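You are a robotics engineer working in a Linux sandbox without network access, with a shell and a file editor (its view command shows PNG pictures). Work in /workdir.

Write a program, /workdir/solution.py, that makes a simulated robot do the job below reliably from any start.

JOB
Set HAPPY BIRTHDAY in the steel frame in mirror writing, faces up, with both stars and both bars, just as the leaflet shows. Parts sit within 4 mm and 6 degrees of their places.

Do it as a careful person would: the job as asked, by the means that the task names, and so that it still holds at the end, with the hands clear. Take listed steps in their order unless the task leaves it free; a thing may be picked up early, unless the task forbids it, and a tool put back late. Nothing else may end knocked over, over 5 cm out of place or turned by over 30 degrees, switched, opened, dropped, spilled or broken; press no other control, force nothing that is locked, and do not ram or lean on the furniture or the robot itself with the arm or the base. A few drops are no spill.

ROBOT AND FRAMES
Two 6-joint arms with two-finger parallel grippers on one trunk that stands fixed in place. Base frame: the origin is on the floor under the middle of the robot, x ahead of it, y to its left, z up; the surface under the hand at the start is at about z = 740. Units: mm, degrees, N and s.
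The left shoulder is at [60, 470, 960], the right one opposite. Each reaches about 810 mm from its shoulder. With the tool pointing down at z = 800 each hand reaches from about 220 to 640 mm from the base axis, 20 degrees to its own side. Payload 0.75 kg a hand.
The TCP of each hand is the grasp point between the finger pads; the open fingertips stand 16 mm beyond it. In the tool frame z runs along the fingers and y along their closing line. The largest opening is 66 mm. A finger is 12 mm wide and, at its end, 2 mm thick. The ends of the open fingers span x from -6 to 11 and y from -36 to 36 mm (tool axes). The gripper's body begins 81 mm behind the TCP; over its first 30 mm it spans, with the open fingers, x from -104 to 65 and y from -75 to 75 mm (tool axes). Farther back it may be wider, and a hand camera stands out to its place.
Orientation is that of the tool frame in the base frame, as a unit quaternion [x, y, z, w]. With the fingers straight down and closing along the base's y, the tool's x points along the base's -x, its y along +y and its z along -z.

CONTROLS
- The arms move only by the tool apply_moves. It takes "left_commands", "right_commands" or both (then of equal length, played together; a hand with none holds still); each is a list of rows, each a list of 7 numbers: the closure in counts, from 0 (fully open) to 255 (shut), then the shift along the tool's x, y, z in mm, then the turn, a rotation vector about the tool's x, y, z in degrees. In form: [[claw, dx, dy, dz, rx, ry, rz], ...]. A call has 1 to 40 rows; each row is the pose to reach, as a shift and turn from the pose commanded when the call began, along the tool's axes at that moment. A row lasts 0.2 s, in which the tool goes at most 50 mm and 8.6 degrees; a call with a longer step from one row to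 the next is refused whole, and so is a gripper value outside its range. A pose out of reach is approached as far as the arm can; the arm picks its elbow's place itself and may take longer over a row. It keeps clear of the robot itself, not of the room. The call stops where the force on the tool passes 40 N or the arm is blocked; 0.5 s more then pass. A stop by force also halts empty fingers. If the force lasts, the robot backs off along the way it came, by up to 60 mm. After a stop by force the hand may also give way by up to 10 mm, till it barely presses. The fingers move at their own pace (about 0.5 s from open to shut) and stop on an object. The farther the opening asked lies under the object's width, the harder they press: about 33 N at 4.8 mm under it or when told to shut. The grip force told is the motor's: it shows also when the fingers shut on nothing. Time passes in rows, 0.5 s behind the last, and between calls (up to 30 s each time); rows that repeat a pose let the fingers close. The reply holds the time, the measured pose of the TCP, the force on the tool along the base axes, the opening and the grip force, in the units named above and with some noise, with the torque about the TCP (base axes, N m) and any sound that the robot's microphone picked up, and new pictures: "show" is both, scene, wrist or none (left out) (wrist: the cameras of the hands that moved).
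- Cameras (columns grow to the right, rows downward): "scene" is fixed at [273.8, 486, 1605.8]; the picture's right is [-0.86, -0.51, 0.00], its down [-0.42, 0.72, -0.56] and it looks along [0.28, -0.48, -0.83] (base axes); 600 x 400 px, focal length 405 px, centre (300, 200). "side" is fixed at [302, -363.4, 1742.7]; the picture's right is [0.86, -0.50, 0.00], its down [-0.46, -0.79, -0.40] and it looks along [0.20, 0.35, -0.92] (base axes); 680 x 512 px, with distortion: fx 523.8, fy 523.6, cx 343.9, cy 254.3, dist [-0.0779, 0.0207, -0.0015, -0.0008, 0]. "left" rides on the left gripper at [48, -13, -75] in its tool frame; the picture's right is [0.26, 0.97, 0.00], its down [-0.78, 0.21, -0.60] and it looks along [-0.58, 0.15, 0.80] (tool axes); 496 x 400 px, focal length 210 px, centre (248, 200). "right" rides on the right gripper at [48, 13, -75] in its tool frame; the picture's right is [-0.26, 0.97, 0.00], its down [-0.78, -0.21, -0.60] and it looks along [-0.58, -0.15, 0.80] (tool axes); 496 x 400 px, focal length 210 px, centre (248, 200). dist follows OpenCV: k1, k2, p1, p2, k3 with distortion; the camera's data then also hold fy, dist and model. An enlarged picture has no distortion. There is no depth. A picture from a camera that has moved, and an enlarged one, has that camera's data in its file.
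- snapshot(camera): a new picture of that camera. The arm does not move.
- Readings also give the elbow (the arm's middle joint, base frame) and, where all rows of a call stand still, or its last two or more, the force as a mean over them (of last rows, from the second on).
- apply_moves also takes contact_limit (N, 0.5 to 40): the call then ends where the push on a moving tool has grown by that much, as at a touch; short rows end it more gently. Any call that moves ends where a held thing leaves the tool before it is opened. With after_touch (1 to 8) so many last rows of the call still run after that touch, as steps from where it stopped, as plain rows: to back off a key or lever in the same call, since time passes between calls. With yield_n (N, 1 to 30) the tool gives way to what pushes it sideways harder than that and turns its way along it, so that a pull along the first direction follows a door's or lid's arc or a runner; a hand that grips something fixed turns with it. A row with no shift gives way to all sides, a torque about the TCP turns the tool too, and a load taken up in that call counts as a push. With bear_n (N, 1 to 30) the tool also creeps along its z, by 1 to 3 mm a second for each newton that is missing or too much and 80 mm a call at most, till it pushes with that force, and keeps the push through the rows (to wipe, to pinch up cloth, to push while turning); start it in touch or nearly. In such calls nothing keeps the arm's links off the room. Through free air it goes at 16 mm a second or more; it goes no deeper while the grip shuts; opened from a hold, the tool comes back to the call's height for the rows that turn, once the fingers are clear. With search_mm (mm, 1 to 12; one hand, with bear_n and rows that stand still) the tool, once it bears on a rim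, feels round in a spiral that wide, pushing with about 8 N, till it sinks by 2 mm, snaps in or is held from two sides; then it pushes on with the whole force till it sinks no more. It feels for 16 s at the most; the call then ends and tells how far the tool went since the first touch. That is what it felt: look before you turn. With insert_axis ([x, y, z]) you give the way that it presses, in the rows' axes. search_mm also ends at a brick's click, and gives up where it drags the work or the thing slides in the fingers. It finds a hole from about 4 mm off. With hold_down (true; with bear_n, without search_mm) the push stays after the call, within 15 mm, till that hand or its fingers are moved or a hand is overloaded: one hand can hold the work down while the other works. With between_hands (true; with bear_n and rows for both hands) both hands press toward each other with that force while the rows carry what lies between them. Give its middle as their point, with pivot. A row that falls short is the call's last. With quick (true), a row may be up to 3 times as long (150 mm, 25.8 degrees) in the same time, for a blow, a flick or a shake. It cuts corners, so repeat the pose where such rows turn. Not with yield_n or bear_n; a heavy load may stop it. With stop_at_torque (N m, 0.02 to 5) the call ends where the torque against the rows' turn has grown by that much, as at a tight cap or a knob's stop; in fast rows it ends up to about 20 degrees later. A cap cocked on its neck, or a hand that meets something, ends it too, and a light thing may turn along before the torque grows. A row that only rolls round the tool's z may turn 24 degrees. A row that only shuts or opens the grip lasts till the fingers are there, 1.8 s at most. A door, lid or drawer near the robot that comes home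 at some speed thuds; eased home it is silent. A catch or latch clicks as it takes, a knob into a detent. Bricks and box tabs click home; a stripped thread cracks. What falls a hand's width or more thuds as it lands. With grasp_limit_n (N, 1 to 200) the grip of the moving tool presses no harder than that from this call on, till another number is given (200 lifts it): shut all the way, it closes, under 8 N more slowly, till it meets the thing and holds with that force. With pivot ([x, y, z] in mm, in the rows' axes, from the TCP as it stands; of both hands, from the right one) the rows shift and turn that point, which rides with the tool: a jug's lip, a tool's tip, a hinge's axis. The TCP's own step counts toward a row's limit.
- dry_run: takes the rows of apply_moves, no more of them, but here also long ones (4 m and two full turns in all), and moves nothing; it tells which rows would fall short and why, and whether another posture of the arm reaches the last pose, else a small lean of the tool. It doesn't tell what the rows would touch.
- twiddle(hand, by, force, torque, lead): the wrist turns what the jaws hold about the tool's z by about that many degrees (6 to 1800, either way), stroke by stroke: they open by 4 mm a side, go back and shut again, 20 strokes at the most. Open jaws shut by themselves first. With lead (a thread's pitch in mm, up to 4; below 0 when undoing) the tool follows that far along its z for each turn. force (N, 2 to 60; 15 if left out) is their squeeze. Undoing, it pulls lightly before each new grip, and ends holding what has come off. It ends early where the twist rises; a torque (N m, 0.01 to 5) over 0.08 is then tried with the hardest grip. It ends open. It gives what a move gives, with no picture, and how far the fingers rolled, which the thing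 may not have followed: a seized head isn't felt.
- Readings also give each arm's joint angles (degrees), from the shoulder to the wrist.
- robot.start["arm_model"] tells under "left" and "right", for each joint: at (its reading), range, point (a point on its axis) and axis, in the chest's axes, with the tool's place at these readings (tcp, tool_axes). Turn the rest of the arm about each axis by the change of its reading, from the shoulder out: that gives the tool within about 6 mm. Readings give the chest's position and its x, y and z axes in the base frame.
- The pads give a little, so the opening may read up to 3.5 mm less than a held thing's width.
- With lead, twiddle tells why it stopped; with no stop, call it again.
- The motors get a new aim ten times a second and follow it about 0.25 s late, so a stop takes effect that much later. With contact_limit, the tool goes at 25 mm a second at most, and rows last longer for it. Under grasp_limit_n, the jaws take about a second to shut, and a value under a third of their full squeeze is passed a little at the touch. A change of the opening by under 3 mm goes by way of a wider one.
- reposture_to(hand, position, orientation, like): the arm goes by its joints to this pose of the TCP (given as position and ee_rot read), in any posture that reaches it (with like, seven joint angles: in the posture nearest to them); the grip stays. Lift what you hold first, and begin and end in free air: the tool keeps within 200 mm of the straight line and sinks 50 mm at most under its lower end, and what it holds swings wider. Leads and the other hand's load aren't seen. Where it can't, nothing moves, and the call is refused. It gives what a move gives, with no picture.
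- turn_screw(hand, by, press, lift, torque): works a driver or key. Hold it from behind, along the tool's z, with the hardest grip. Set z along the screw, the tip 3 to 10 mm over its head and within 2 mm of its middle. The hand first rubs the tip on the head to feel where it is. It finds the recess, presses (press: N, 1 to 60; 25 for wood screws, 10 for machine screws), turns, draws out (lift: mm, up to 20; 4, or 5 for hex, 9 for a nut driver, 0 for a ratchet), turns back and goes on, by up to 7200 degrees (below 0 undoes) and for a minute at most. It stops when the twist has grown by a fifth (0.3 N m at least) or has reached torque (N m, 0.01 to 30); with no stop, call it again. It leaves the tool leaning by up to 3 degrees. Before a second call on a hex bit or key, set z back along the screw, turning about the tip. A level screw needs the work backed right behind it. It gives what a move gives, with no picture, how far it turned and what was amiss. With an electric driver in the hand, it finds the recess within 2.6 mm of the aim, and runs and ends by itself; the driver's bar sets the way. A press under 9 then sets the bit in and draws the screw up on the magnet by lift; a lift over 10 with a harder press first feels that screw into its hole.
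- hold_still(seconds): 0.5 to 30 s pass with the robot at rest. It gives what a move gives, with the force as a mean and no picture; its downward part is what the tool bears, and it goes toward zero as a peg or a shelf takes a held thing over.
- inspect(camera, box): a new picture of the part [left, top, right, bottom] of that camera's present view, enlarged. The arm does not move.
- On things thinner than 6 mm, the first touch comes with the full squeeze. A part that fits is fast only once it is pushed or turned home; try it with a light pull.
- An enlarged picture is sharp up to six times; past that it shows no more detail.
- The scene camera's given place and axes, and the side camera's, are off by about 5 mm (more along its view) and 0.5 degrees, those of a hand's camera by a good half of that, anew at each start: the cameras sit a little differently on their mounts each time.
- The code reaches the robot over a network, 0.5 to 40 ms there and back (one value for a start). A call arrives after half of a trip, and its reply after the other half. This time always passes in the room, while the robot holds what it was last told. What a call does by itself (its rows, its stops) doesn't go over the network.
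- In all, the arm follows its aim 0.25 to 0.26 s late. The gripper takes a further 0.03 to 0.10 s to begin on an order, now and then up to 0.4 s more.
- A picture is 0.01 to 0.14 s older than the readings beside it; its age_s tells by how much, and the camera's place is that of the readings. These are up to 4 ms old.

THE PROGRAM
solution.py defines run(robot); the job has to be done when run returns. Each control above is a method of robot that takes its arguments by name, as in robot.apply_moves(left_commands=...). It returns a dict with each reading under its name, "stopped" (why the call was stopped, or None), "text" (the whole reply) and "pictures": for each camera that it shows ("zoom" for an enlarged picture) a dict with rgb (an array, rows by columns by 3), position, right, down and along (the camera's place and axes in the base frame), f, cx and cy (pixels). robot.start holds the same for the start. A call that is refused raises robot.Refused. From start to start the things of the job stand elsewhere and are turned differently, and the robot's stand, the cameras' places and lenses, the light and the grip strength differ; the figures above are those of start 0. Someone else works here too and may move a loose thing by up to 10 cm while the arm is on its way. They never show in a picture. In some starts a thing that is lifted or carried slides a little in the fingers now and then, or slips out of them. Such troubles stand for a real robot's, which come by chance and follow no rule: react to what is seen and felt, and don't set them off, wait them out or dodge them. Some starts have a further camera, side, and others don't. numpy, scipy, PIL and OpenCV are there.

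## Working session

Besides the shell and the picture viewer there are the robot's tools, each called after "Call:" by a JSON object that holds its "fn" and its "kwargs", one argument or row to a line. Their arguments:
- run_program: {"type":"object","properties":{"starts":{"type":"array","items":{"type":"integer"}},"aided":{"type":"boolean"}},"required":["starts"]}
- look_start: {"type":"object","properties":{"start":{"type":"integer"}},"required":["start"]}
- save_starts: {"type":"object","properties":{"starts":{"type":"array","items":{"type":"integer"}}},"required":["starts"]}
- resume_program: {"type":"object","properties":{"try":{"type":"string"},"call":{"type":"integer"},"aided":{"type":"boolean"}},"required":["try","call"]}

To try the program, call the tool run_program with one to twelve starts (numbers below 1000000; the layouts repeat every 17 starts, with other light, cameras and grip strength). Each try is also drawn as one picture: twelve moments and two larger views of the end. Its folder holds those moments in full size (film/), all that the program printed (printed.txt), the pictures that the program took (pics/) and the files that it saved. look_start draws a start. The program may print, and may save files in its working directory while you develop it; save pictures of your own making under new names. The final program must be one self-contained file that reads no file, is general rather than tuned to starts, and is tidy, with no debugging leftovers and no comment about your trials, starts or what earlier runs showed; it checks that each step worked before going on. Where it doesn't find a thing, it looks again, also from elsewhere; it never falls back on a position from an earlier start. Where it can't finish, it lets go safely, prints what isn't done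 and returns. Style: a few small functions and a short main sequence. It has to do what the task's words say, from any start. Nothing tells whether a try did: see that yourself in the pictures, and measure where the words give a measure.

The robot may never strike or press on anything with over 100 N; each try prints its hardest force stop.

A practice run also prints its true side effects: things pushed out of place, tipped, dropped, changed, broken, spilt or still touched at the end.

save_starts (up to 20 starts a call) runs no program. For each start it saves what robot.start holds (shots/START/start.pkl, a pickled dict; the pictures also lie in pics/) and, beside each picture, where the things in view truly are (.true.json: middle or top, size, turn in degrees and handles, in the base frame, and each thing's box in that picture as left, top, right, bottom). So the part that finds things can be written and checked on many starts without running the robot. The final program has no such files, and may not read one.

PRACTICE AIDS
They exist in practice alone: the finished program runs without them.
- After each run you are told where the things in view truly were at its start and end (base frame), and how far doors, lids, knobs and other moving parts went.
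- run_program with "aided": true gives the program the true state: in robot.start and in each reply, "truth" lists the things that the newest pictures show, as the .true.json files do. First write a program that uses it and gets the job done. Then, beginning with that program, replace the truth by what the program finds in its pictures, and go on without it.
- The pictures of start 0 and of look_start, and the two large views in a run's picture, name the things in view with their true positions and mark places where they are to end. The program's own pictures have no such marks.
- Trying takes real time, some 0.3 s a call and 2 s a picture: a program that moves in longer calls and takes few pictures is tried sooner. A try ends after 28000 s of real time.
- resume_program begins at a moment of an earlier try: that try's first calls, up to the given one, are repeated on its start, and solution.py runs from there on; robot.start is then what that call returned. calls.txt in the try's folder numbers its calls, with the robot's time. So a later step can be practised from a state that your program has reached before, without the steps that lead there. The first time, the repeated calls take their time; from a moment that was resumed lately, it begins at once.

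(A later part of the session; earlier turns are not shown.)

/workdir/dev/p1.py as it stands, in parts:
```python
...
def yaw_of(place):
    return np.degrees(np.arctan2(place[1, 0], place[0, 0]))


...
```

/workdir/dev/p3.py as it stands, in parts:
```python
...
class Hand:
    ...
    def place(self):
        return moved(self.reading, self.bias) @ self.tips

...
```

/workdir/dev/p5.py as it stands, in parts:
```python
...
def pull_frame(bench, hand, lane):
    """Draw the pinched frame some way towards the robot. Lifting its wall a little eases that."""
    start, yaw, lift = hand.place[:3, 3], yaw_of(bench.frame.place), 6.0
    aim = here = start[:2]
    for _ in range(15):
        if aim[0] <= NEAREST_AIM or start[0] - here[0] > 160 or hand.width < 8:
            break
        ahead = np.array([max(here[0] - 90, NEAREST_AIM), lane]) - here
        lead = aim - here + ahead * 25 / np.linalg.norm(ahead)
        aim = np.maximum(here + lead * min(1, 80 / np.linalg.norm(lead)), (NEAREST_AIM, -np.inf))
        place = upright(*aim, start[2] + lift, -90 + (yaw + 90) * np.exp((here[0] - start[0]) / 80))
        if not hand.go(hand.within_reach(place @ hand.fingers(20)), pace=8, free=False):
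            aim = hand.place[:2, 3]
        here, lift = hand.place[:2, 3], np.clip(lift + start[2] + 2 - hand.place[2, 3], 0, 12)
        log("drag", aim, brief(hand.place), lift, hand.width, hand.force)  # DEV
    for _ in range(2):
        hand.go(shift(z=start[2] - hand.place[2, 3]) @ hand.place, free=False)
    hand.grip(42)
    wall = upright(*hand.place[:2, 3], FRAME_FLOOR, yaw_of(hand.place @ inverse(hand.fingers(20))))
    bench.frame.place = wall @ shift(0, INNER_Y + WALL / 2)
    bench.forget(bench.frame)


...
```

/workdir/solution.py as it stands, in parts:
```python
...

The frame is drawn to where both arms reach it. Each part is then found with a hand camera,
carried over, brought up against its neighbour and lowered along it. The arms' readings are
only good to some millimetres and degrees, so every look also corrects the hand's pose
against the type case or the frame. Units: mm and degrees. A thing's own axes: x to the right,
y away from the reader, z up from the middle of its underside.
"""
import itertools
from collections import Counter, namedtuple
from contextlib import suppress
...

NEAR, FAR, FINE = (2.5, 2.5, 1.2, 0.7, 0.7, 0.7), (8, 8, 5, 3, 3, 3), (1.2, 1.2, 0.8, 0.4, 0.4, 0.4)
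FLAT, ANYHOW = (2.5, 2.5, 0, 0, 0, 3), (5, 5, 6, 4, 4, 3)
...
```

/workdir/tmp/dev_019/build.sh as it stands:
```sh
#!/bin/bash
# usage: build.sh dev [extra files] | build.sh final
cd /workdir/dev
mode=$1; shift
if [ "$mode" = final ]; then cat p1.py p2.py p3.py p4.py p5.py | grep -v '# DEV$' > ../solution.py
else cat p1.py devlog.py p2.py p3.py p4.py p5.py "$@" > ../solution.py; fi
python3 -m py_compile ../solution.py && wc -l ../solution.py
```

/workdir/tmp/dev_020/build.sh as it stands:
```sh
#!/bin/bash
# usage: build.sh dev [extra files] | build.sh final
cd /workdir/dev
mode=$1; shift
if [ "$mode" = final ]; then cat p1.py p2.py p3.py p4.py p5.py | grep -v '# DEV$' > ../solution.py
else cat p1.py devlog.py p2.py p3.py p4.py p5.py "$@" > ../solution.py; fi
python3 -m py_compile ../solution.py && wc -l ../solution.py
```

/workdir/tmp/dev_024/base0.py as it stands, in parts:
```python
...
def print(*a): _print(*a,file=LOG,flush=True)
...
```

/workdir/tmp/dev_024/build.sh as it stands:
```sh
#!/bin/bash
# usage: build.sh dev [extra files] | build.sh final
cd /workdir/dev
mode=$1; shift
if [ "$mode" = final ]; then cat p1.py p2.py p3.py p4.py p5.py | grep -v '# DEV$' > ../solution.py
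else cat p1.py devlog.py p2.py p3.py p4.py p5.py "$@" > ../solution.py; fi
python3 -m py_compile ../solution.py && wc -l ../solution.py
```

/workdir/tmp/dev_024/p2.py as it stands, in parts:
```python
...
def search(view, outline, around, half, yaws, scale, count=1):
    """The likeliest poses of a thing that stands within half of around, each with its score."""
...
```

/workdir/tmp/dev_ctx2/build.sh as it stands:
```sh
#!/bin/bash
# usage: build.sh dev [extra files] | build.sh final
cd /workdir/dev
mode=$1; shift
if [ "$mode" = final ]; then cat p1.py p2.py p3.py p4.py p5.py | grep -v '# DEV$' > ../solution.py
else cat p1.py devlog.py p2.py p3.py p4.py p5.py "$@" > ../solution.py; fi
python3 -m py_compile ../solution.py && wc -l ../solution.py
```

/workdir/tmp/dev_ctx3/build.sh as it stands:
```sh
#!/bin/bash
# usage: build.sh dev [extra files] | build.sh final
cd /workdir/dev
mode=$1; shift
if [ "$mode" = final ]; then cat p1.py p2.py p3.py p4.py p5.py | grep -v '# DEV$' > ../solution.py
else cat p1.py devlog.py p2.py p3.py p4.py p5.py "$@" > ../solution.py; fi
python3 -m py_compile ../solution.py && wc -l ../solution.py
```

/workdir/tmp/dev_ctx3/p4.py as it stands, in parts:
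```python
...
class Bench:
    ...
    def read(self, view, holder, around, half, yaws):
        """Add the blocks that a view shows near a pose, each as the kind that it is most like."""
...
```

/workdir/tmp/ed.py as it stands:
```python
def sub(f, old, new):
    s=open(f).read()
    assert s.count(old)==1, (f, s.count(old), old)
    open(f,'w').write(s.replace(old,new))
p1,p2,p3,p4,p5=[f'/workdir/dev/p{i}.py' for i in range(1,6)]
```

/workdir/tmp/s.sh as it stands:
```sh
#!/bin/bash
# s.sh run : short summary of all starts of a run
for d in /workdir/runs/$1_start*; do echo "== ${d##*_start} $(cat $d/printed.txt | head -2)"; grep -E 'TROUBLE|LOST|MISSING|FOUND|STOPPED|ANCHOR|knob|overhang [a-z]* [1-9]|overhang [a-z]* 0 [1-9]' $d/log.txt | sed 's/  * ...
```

```bash
cd /workdir; for r in 029_start40 028_start32 029_start45 029_start39; do echo == $r; grep -E '^(drag|pinch|refound frame)' runs/$r/log.txt | sed 's/  */ /g; s/\[ /[/g' | awk '/^drag/{n++; l=$0; if (n%3==1) print; next} {if (l) print l; l=""; n=0; print}' | sed -E 's/\] [0-9.]+ [0-9.]+ \[/] F[/; s/\.[0-9]+//g' | cut -c1-100; done
```

```text
== 029_start40
refound frame [560 -45 750. 0. 0. -78]
pinch 14
drag [483 -48] [498 -59 752 179 -19 100] F[17 10 -9]
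drag [412 -23] [450 -53 755 179 -18 93 ] F[15 -0 -6]
drag [340 -8] [393 -34 757 178 -19 89. ] F[16 0 -4]
drag [293 -6] [338 -23 759 178 -20 88] F[15 1 -9]
refound frame [397 -34 750. 0. 0. -93]
pinch 14
drag [317 -29] [332 -36 754 179 -19 86] F[12 7 -12]
drag [243 -19] [279 -33 756 179 -19 84] F[13 1 -7]
drag [236. -16] [275 -32 757 179 -19 84] F[12 -1 -4]
refound frame [333 -41 750. 0. 0. -97]
== 028_start32
refound frame [563 -63 750. 0. 0. -78]
pinch 15
drag [486 -67] [500 -77 752 179 -19 100] F[17 9 -3]
drag [414 -46] [446 -71 754 179 -19 93] F[16 2 -3]
drag [340 -33 ] [379 -55 756 179 -19 88] F[14 -2 -6]
drag [290 -31] [334 -47 758 178 -20 87] F[14 0 -7. ]
refound frame [391 -54 750. 0. 0. -94]
pinch 14
drag [311 -50 ] [325 -57 754 179 -19 84] F[12 6 -11. ]
drag [237 -40 ] [266 -56 756 179 -19 83] F[12 0 -11]
drag [236. -36] [263 -55 757 -179 -19 84] F[3 -16 2]
refound frame [321 -62 750. 0. 0. -98]
== 029_start45
refound frame [556 -39 750. 0. 0. -63]
pinch 15
drag [485 -53] [500 -64 754 177 -18 115] F[14 6 -5]
drag [415 -25] [450 -56 756 179 -18 102] F[17 2. -8. ]
drag [343 -8 ] [386 -36 758 178 -19 93] F[13 -0 -7]
drag [293 -4] [345 -26 760 177 -20 90] F[15 -2 -0]
refound frame [399. -32 750. 0. 0. -91 ]
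pinch 14
drag [320 -28] [336 -34 754 179 -20. 87] F[12 8 -10]
drag [246 -19] [281 -35 756 179 -19 85] F[13 -1 -4]
drag [236. -15] [280 -35 756 179 -19 85] F[9 -4 -0]
refound frame [336 -44 750. 0. 0. -96]
== 029_start39
refound frame [591 -53 750. 0. 0. -59]
pinch 16
drag [526 -64] [542 -79 752 170 -14 121] F[19. 8 -6]
drag [464 -21] [505 -65 754 177 -17 107] F[15 -1 -5]
drag [403 2] [447 -35 754 179 -18 96] F[14 -3 -2]
drag [330 12 ] [376 -15 756 178 -19 90] F[15 -2. -3]
drag [330 12 ] [376 -15 756 178 -19 90] F[15 -2. -3]
refound frame [426 -19 750. 0. 0. -90]
pinch 14
drag [348 -17] [364 -23 754 179 -19 89] F[13 10 -11]
drag [274 -7] [308 -26 755 179 -19 86] F[12 2 -10]
drag [236. 0] [270 -17 756 179 -19 86] F[12 2 -11]
refound frame [322 -21 750. 0. 0. -94]
```

```bash
cd /workdir; cat > tmp/e1.py <<'EOF'
exec(open('/workdir/tmp/ed.py').read())
sub(p5, '''    """Draw the pinched frame some way towards the robot. Lifting its wall a little eases that."""
    start, yaw, lift = hand.place[:3, 3], yaw_of(bench.frame.place), 6.0
    aim = here = start[:2]
''', '''    """Draw the pinched frame some way towards the robot and turn it square.

    Lifting its wall a little eases the pull. The wrist twists under it, so it aims a little past square.
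    """
    start, yaw, square = hand.place[:3, 3], yaw_of(bench.frame.place), -90 - 6 * hand.sign
    aim, here, lift = start[:2], start[:2], 6.0
''')
sub(p5, '''start[2] + lift, -90 + (yaw + 90) * np.exp((here[0] - start[0]) / 80))''', '''start[2] + lift, square + (yaw - square) * np.exp((here[0] - start[0]) / 80))''')
EOF
python3 tmp/e1.py; dev/build.sh dev; cp -r dev tmp/dev_029
```

```text
1481 ../solution.py
```

Call:
{"fn": "run_program", "kwargs": {
  "starts": [46,47,48,49,57,55]
}}

```text
start 46: the program ran to its end; ended at 574 s after 367 calls; force stops 0; side effects: none; picture: runs/030_start46/film.png
truly, at the start (base frame, mm): steel type frame middle [597.0, -28.0, 751.0], turned -94.0 degrees; star ornament middle [461.0, -262.0, 760.0], turned -88.0 degrees; wood letter h middle [535.0, 135.0, 760.0], turned -90.0 degrees; wood letter a middle [597.0, 275.0, 760.0], turned -90.0 degrees; wood letter p middle [584.0, -257.0, 760.0], turned -88.0 degrees; wood letter p middle [587.0, -327.0, 760.0], turned -88.0 degrees; wood letter y middle [525.0, -329.0, 760.0], turned -88.0 degrees; star ornament middle [463.0, -332.0, 760.0], turned -88.0 degrees; wood letter b middle [597.0, 135.0, 760.0], turned -90.0 degrees; wood letter i middle [473.0, 205.0, 760.0], turned -90.0 degrees; wood letter r middle [590.0, -396.0, 760.0], turned -88.0 degrees; wood letter t middle [522.0, -259.0, 760.0], turned -88.0 degrees; wood letter h middle [473.0, 275.0, 760.0], turned -90.0 degrees; wood letter d middle [535.0, 275.0, 760.0], turned -90.0 degrees; wood letter a middle [597.0, 205.0, 760.0], turned -90.0 degrees; wood letter y middle [528.0, -399.0, 760.0], turned -88.0 degrees
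truly, at the end (base frame, mm): steel type frame middle [317.0, -41.0, 751.0], turned -93.0 degrees; star ornament middle [346.0, -107.0, 761.0], turned -93.0 degrees; wood letter h middle [306.0, -38.0, 761.0], turned -93.0 degrees; wood letter a middle [308.0, 2.0, 761.0], turned -93.0 degrees; wood letter p middle [350.0, -25.0, 761.0], turned -93.0 degrees; wood letter p middle [349.0, -43.0, 761.0], turned -93.0 degrees; wood letter y middle [310.0, 25.0, 761.0], turned -93.0 degrees; star ornament middle [353.0, 22.0, 761.0], turned -93.0 degrees; wood letter b middle [302.0, -109.0, 761.0], turned -93.0 degrees; wood letter i middle [303.0, -94.0, 761.0], turned -93.0 degrees; wood letter r middle [304.0, -77.0, 761.0], turned -93.0 degrees; wood letter t middle [305.0, -57.0, 761.0], turned -93.0 degrees; wood letter h middle [347.0, -83.0, 761.0], turned -93.0 degrees; wood letter d middle [307.0, -18.0, 761.0], turned -93.0 degrees; wood letter a middle [348.0, -62.0, 761.0], turned -93.0 degrees; wood letter y middle [352.0, -4.0, 761.0], turned -93.0 degrees

start 47: the program ran to its end; ended at 572 s after 355 calls; force stops 0; side effects: none; picture: runs/030_start47/film.png
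truly, at the start (base frame, mm): steel type frame middle [559.0, -41.0, 751.0], turned -95.0 degrees; star ornament middle [469.0, -283.0, 760.0], turned -84.0 degrees; wood letter h middle [535.0, 135.0, 760.0], turned -90.0 degrees; wood letter a middle [597.0, 275.0, 760.0], turned -90.0 degrees; wood letter p middle [592.0, -270.0, 760.0], turned -84.0 degrees; wood letter p middle [599.0, -340.0, 760.0], turned -84.0 degrees; wood letter y middle [538.0, -346.0, 760.0], turned -84.0 degrees; star ornament middle [476.0, -352.0, 760.0], turned -84.0 degrees; wood letter b middle [597.0, 135.0, 760.0], turned -90.0 degrees; wood letter i middle [473.0, 205.0, 760.0], turned -90.0 degrees; wood letter r middle [607.0, -409.0, 760.0], turned -84.0 degrees; wood letter t middle [531.0, -276.0, 760.0], turned -84.0 degrees; wood letter h middle [473.0, 275.0, 760.0], turned -90.0 degrees; wood letter d middle [535.0, 275.0, 760.0], turned -90.0 degrees; wood letter a middle [597.0, 205.0, 760.0], turned -90.0 degrees; wood letter y middle [545.0, -416.0, 760.0], turned -84.0 degrees
truly, at the end (base frame, mm): steel type frame middle [315.0, -35.0, 751.0], turned -92.0 degrees; star ornament middle [350.0, 29.0, 761.0], turned -92.0 degrees; wood letter h middle [304.0, -32.0, 761.0], turned -92.0 degrees; wood letter a middle [306.0, 8.0, 761.0], turned -92.0 degrees; wood letter p middle [348.0, -18.0, 761.0], turned -92.0 degrees; wood letter p middle [348.0, -35.0, 761.0], turned -92.0 degrees; wood letter y middle [349.0, 3.0, 761.0], turned -92.0 degrees; star ornament middle [345.0, -100.0, 761.0], turned -92.0 degrees; wood letter b middle [302.0, -103.0, 761.0], turned -92.0 degrees; wood letter i middle [302.0, -88.0, 761.0], turned -92.0 degrees; wood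 letter r middle [303.0, -71.0, 761.0], turned -92.0 degrees; wood letter t middle [304.0, -51.0, 761.0], turned -92.0 degrees; wood letter h middle [346.0, -75.0, 761.0], turned -92.0 degrees; wood letter d middle [305.0, -12.0, 761.0], turned -92.0 degrees; wood letter a middle [347.0, -54.0, 761.0], turned -92.0 degrees; wood letter y middle [307.0, 31.0, 761.0], turned -92.0 degrees

start 48: the program ran to its end; ended at 559 s after 352 calls; force stops 0; side effects: none; picture: runs/030_start48/film.png
truly, at the start (base frame, mm): steel type frame middle [560.0, -65.0, 751.0], turned -108.0 degrees; star ornament middle [469.0, -249.0, 760.0], turned -92.0 degrees; wood letter h middle [539.0, 134.0, 760.0], turned -89.0 degrees; wood letter a middle [600.0, 275.0, 760.0], turned -89.0 degrees; wood letter p middle [593.0, -253.0, 760.0], turned -92.0 degrees; wood letter p middle [591.0, -323.0, 760.0], turned -92.0 degrees; wood letter y middle [529.0, -321.0, 760.0], turned -92.0 degrees; star ornament middle [467.0, -319.0, 760.0], turned -92.0 degrees; wood letter b middle [601.0, 135.0, 760.0], turned -89.0 degrees; wood letter i middle [476.0, 204.0, 760.0], turned -89.0 degrees; wood letter r middle [589.0, -393.0, 760.0], turned -92.0 degrees; wood letter t middle [531.0, -251.0, 760.0], turned -92.0 degrees; wood letter h middle [476.0, 274.0, 760.0], turned -89.0 degrees; wood letter d middle [538.0, 274.0, 760.0], turned -89.0 degrees; wood letter a middle [600.0, 205.0, 760.0], turned -89.0 degrees; wood letter y middle [527.0, -391.0, 760.0], turned -92.0 degrees
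truly, at the end (base frame, mm): steel type frame middle [326.0, -32.0, 751.0], turned -95.0 degrees; star ornament middle [363.0, 29.0, 761.0], turned -95.0 degrees; wood letter h middle [315.0, -30.0, 761.0], turned -95.0 degrees; wood letter a middle [356.0, -54.0, 761.0], turned -95.0 degrees; wood letter p middle [359.0, -17.0, 761.0], turned -95.0 degrees; wood letter p middle [358.0, -35.0, 761.0], turned -95.0 degrees; wood letter y middle [361.0, 4.0, 761.0], turned -95.0 degrees; star ornament middle [352.0, -99.0, 761.0], turned -95.0 degrees; wood letter b middle [309.0, -100.0, 761.0], turned -95.0 degrees; wood letter i middle [310.0, -85.0, 761.0], turned -95.0 degrees; wood letter r middle [311.0, -68.0, 761.0], turned -95.0 degrees; wood letter t middle [313.0, -49.0, 761.0], turned -95.0 degrees; wood letter h middle [354.0, -75.0, 761.0], turned -95.0 degrees; wood letter d middle [316.0, -9.0, 761.0], turned -95.0 degrees; wood letter a middle [318.0, 11.0, 761.0], turned -95.0 degrees; wood letter y middle [320.0, 33.0, 761.0], turned -95.0 degrees

start 49: the program ran to its end; ended at 554 s after 351 calls; force stops 0; side effects: none; picture: runs/030_start49/film.png
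truly, at the start (base frame, mm): steel type frame middle [565.0, -70.0, 751.0], turned -82.0 degrees; star ornament middle [455.0, -288.0, 760.0], turned -84.0 degrees; wood letter h middle [522.0, 119.0, 760.0], turned -94.0 degrees; wood letter a middle [594.0, 254.0, 760.0], turned -94.0 degrees; wood letter p middle [578.0, -275.0, 760.0], turned -84.0 degrees; wood letter p middle [586.0, -344.0, 760.0], turned -84.0 degrees; wood letter y middle [524.0, -351.0, 760.0], turned -84.0 degrees; star ornament middle [462.0, -358.0, 760.0], turned -84.0 degrees; wood letter b middle [584.0, 114.0, 760.0], turned -94.0 degrees; wood letter i middle [465.0, 193.0, 760.0], turned -94.0 degrees; wood letter r middle [593.0, -414.0, 760.0], turned -84.0 degrees; wood letter t middle [516.0, -282.0, 760.0], turned -84.0 degrees; wood letter h middle [470.0, 263.0, 760.0], turned -94.0 degrees; wood letter d middle [532.0, 258.0, 760.0], turned -94.0 degrees; wood letter a middle [589.0, 184.0, 760.0], turned -94.0 degrees; wood letter y middle [532.0, -421.0, 760.0], turned -84.0 degrees
truly, at the end (base frame, mm): steel type frame middle [311.0, -58.0, 751.0], turned -96.0 degrees; star ornament middle [350.0, 3.0, 761.0], turned -96.0 degrees; wood letter h middle [300.0, -55.0, 761.0], turned -96.0 degrees; wood letter a middle [341.0, -80.0, 761.0], turned -96.0 degrees; wood letter p middle [345.0, -44.0, 761.0], turned -96.0 degrees; wood letter p middle [343.0, -61.0, 761.0], turned -96.0 degrees; wood letter y middle [347.0, -23.0, 761.0], turned -96.0 degrees; star ornament middle [336.0, -125.0, 761.0], turned -96.0 degrees; wood letter b middle [292.0, -126.0, 761.0], turned -96.0 degrees; wood letter i middle [294.0, -111.0, 761.0], turned -96.0 degrees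; wood letter r middle [296.0, -93.0, 761.0], turned -96.0 degrees; wood letter t middle [298.0, -74.0, 761.0], turned -96.0 degrees; wood letter h middle [338.0, -101.0, 761.0], turned -96.0 degrees; wood letter d middle [302.0, -35.0, 761.0], turned -96.0 degrees; wood letter a middle [304.0, -15.0, 761.0], turned -96.0 degrees; wood letter y middle [307.0, 8.0, 761.0], turned -96.0 degrees

start 57: the program ran to its end; ended at 584 s after 370 calls; force stops 0; side effects: none; picture: runs/030_start57/film.png
truly, at the start (base frame, mm): steel type frame middle [562.0, -64.0, 751.0], turned -84.0 degrees; star ornament middle [467.0, -257.0, 760.0], turned -87.0 degrees; wood letter h middle [535.0, 135.0, 760.0], turned -90.0 degrees; wood letter a middle [597.0, 275.0, 760.0], turned -90.0 degrees; wood letter p middle [591.0, -252.0, 760.0], turned -87.0 degrees; wood letter p middle [594.0, -322.0, 760.0], turned -87.0 degrees; wood letter y middle [532.0, -325.0, 760.0], turned -87.0 degrees; star ornament middle [470.0, -327.0, 760.0], turned -87.0 degrees; wood letter b middle [597.0, 135.0, 760.0], turned -90.0 degrees; wood letter i middle [473.0, 205.0, 760.0], turned -90.0 degrees; wood letter r middle [597.0, -392.0, 760.0], turned -87.0 degrees; wood letter t middle [529.0, -255.0, 760.0], turned -87.0 degrees; wood letter h middle [473.0, 275.0, 760.0], turned -90.0 degrees; wood letter d middle [535.0, 275.0, 760.0], turned -90.0 degrees; wood letter a middle [597.0, 205.0, 760.0], turned -90.0 degrees; wood letter y middle [535.0, -395.0, 760.0], turned -87.0 degrees
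truly, at the end (base frame, mm): steel type frame middle [322.0, -51.0, 751.0], turned -96.0 degrees; star ornament middle [361.0, 10.0, 761.0], turned -96.0 degrees; wood letter h middle [312.0, -48.0, 761.0], turned -96.0 degrees; wood letter a middle [316.0, -8.0, 761.0], turned -96.0 degrees; wood letter p middle [355.0, -54.0, 761.0], turned -96.0 degrees; wood letter p middle [356.0, -37.0, 761.0], turned -96.0 degrees; wood letter y middle [359.0, -16.0, 761.0], turned -96.0 degrees; star ornament middle [348.0, -118.0, 761.0], turned -96.0 degrees; wood letter b middle [304.0, -119.0, 761.0], turned -96.0 degrees; wood letter i middle [306.0, -104.0, 761.0], turned -96.0 degrees; wood letter r middle [308.0, -87.0, 761.0], turned -96.0 degrees; wood letter t middle [310.0, -67.0, 761.0], turned -96.0 degrees; wood letter h middle [351.0, -94.0, 761.0], turned -96.0 degrees; wood letter d middle [314.0, -28.0, 761.0], turned -96.0 degrees; wood letter a middle [353.0, -73.0, 761.0], turned -96.0 degrees; wood letter y middle [318.0, 15.0, 761.0], turned -96.0 degrees

start 55: the program ran to its end; ended at 568 s after 354 calls; force stops 0; side effects: none; picture: runs/030_start55/film.png
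truly, at the start (base frame, mm): steel type frame middle [608.0, -58.0, 751.0], turned -120.0 degrees; star ornament middle [462.0, -288.0, 760.0], turned -81.0 degrees; wood letter h middle [540.0, 120.0, 760.0], turned -87.0 degrees; wood letter a middle [594.0, 263.0, 760.0], turned -87.0 degrees; wood letter p middle [585.0, -269.0, 760.0], turned -81.0 degrees; wood letter p middle [596.0, -338.0, 760.0], turned -81.0 degrees; wood letter y middle [534.0, -347.0, 760.0], turned -81.0 degrees; star ornament middle [473.0, -357.0, 760.0], turned -81.0 degrees; wood letter b middle [602.0, 123.0, 760.0], turned -87.0 degrees; wood letter i middle [474.0, 186.0, 760.0], turned -87.0 degrees; wood letter r middle [606.0, -407.0, 760.0], turned -81.0 degrees; wood letter t middle [524.0, -278.0, 760.0], turned -81.0 degrees; wood letter h middle [470.0, 256.0, 760.0], turned -87.0 degrees; wood letter d middle [532.0, 259.0, 760.0], turned -87.0 degrees; wood letter a middle [598.0, 193.0, 760.0], turned -87.0 degrees; wood letter y middle [545.0, -417.0, 760.0], turned -81.0 degrees
truly, at the end (base frame, mm): steel type frame middle [330.0, -44.0, 751.0], turned -95.0 degrees; star ornament middle [368.0, 17.0, 761.0], turned -95.0 degrees; wood letter h middle [319.0, -41.0, 761.0], turned -95.0 degrees; wood letter a middle [323.0, 0.0, 761.0], turned -95.0 degrees; wood letter p middle [364.0, -29.0, 761.0], turned -95.0 degrees; wood letter p middle [362.0, -47.0, 761.0], turned -95.0 degrees; wood letter y middle [366.0, -8.0, 761.0], turned -95.0 degrees; star ornament middle [356.0, -111.0, 761.0], turned -95.0 degrees; wood letter b middle [312.0, -112.0, 761.0], turned -95.0 degrees; wood letter i middle [314.0, -96.0, 761.0], turned -95.0 degrees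; wood letter r middle [315.0, -79.0, 761.0], turned -95.0 degrees; wood letter t middle [317.0, -60.0, 761.0], turned -95.0 degrees; wood letter h middle [358.0, -86.0, 761.0], turned -95.0 degrees; wood letter d middle [321.0, -20.0, 761.0], turned -95.0 degrees; wood letter a middle [360.0, -65.0, 761.0], turned -95.0 degrees; wood letter y middle [325.0, 23.0, 761.0], turned -95.0 degrees
```

```bash
cd /workdir; N=9 tmp/s.sh 030 | grep -v -e ANCHOR | cut -c1-80 | tr '\n' ';'; echo
for s in 46 55; do grep -h '^REVIEW' runs/030_start$s/log.txt | tail -1 | cut -c1-330; done; python3 - <<'EOF'
import glob,re
m=[]
for f in glob.glob('/workdir/runs/0[23][0689]_start*/calls.log'):
    F=[max(abs(float(x)) for x in re.search(r' F \[(.*?)\]',l).group(1).split()) for l in open(f) if ' F [' in l]
    m.append(max(F))
print(len(m), sorted(m)[-6:])
EOF
```

```text
== 46 ; knob [1.27 -34.84 0. 0. 0. 0. ] 1.0;== 47 ; knob [1.58 -34.41 0. 0. 0. 0. ] 1.0;== 48 ; knob [1.19 -34.92 0. 0. 0. 0. ] 1.0;== 49 ; knob [0.86 -35.79 0. 0. 0. -0. ] 1.0;== 55 ; knob [1.38 -34.86 0. 0. 0. 0. ] 1.0;== 57 ;TROUBLE the H does not go in; knob [1.94 -35.31 0. 0. 0. 0. ] 1.0;
REVIEW *(0.2 -0.7 0) Y(0.7 -0.6 -0) P(1.0 -0.4 0) P(1.0 -0.4 0) A(0.9 -0.4 0) H(1.1 -0.4 -0) *(1.3 -0.5 0) brown(0.0 0.0 0) B(0.2 -0.8 1) I(-0.2 -0.7 0) R(-0.2 -0.8 -0) T(-0.5 -0.7 0) H(-0.5 -0.9 0) D(-0.7 -0.7 -0) A(-0.6 -0.8 0) Y(-0.9 -1.0 0) blue(0.3 -2.1 0) unseen [] t 567.5
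REVIEW *(0.5 -0.7 0) Y(0.7 -0.7 -0) P(0.9 -0.5 -0) P(0.8 -0.5 0) A(0.8 -0.5 -0) H(1.0 -0.6 -0) *(1.1 -0.7 -0) brown(-0.6 0.0 0) B(0.4 -1.1 0) I(-0.2 -1.0 -0) R(-0.1 -1.1 -1) T(-0.5 -1.0 -0) H(-0.5 -1.1 -0) D(-0.6 -0.8 -0) A(-0.9 -0.9 0) Y(-1.5 -1.1 -0) blue(0.4 -2.2 0) unseen [] t 562.1
37 [20.4, 20.9, 21.0, 21.1, 21.6, 25.4]
```

```bash
cd /workdir; sed 's/  */ /g; s/\[ /[/g' runs/030_start57/log.txt | grep -v -e '\[v[0-9]' | grep -B12 -A9 'does not go in' | grep -v -e 'measure' | sed -E 's/ way .* t / t /' | cut -c1-125
```

```text
 hover H [40.99 33.22 45.25 0.92 0.64 0.33] F [-6. 11.4 1.2] w 24.4
 left miss [1.13 2.5 -3.27 0.65 -0.09 0.37] dq [0.06 0.17 0.18 0.49 0.13 -0.41] t 230.3
 left miss [2.88 -2.7 6.88 -0.65 -0.36 0.24] dq [0.1 0.2 -1.62 0.07 0.65 -0.24] t 231.5
 settled 2 [-4.1 3.62 -8. 0.61 0.69 -0.46]
 left miss [2.8 -0.25 0.3 0.08 -0.24 0.64] dq [0.1 0.5 -1.08 0.42 0.45 -0.7 ] t 234.1
 left miss [0.28 2. -5.01 0.34 -0.07 0.29] dq [0.02 0.04 0.83 0.27 -0.64 -0.24] t 235.3
 left miss [-1.82 1.09 -3.21 0.28 0.29 -0.11] dq [-0.06 0.05 0.48 -0.14 -0.13 0.1 ] t 236.4
 left miss [0.88 -1.4 3.69 -0.07 -0.36 -0.17] dq [-0.07 0.13 -0.97 0.31 0.61 -0.04] t 237.6
 left miss [-1.12 0.9 -3.11 0.12 0.14 -0.07] dq [-0.03 -0.06 0.71 -0.11 -0.47 0.12] t 238.7
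 left miss [0.55 -2.07 5.59 -0.31 -0.09 -0.1 ] dq [-0.02 0.05 -1.13 -0.04 0.77 -0.02] t 239.8
 settled 5 [-0.38 2.26 -6.35 0.3 0.11 0.11]
 steered H [49.09 25.99 10.3 0.12 -0.3 -0.11] F [1. -1.5 -0.2] w 24.4
TROUBLE the H does not go in
 left miss [-1.28 0.91 -7.36 0.76 0.52 -0.12] dq [-0.03 1.29 -1.28 -0.07 0.91 -0.02] t 243.4
 left miss [0.42 0.42 -1.93 -0.06 -0.35 -0.01] dq [-0.03 -0.35 1.07 0.25 -0.94 0.07] t 244.6
 align left frame [3.34 15.7 -1.13 -0.97 1.26 3.5 ] 0.96
 hover H [47.02 26.47 42.95 0.26 0.14 0.23] F [7.7 -12.8 -2.3] w 24.4
 left miss [-0.36 1.16 -1.54 0.1 -0.27 0.3 ] dq [-0.09 -0.55 1.38 0.34 -0.91 -0.34] t 245.9
 settled 1 [0.26 -1.19 1.56 -0.12 0.25 -0.3 ]
 left miss [1.84 -3.44 10.77 -1.21 -0.38 0.15] dq [0.07 -0.98 0.09 -0.27 -0.35 0.02] t 247.5
 left miss [0.14 1.16 0.37 0.37 0.25 -0.07] dq [0.08 0.2 -0.53 -0.03 0.79 0.06] t 248.6
```

```bash
cd /workdir; cat > tmp/e1.py <<'EOF'
exec(open('/workdir/tmp/ed.py').read())
sub(p1, '''The frame is drawn to where both arms reach it. Each part is then found with a hand camera,
carried over, brought up against its neighbour and lowered along it. The arms' readings are
only good to some millimetres and degrees, so every look also corrects the hand's pose
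against the type case or the frame. Units: mm and degrees. A thing's own axes: x to the right,
y away from the reader, z up from the middle of its underside.
''', '''The frame is drawn to where both arms reach it. Each part is then found with a hand camera,
carried over, lowered into the frame and slid up to its neighbour, and a look at the frame
decides what comes next. The arms' readings are only good to some millimetres and degrees,
so every look also corrects the hand's pose against the type case or the frame.

Units: mm and degrees. A thing's own axes: x to the right, y away from the reader, z up from
the middle of its underside.
''')
sub(p4, '''NEAR, FAR, FINE = (2.5''', '''# How far a pose may be off, as a shift and a turn: that of a hand, and that of a part.
NEAR, FAR, FINE = (2.5''')
EOF
python3 tmp/e1.py; dev/build.sh final; python3 tmp/unused.py; awk 'length > 120 {print NR": "$0}' solution.py; grep -n -i -E 'open\(|DEV|truth|print|start [0-9]|trial|earlier' solution.py; cp solution.py tmp/final_031.py; tail -22 solution.py
```

```text
1404 ../solution.py
long fit 28
def run
1403:        print(f"Not done: {trouble}. Not in place: {' '.join(missing)}")
                raise Trouble(trouble) from trouble
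    raise Trouble("the parts do not stay in their places")


def clear_hands(bench):
    for hand in bench.hands.values():
        with suppress(Trouble, bench.robot.Refused):
            if hand.load:
                set_aside(bench, hand.load)
        with suppress(Trouble, bench.robot.Refused):
            hand.opening = WIDEST
            hand.park(aside=460)


def run(robot):
    bench = Bench(robot)
    try:
        work(bench)
    except Trouble as trouble:
        missing = [slot.kind for slot in FORME[len(parts_in_place(bench)):]]
        print(f"Not done: {trouble}. Not in place: {' '.join(missing)}")
    clear_hands(bench)
```

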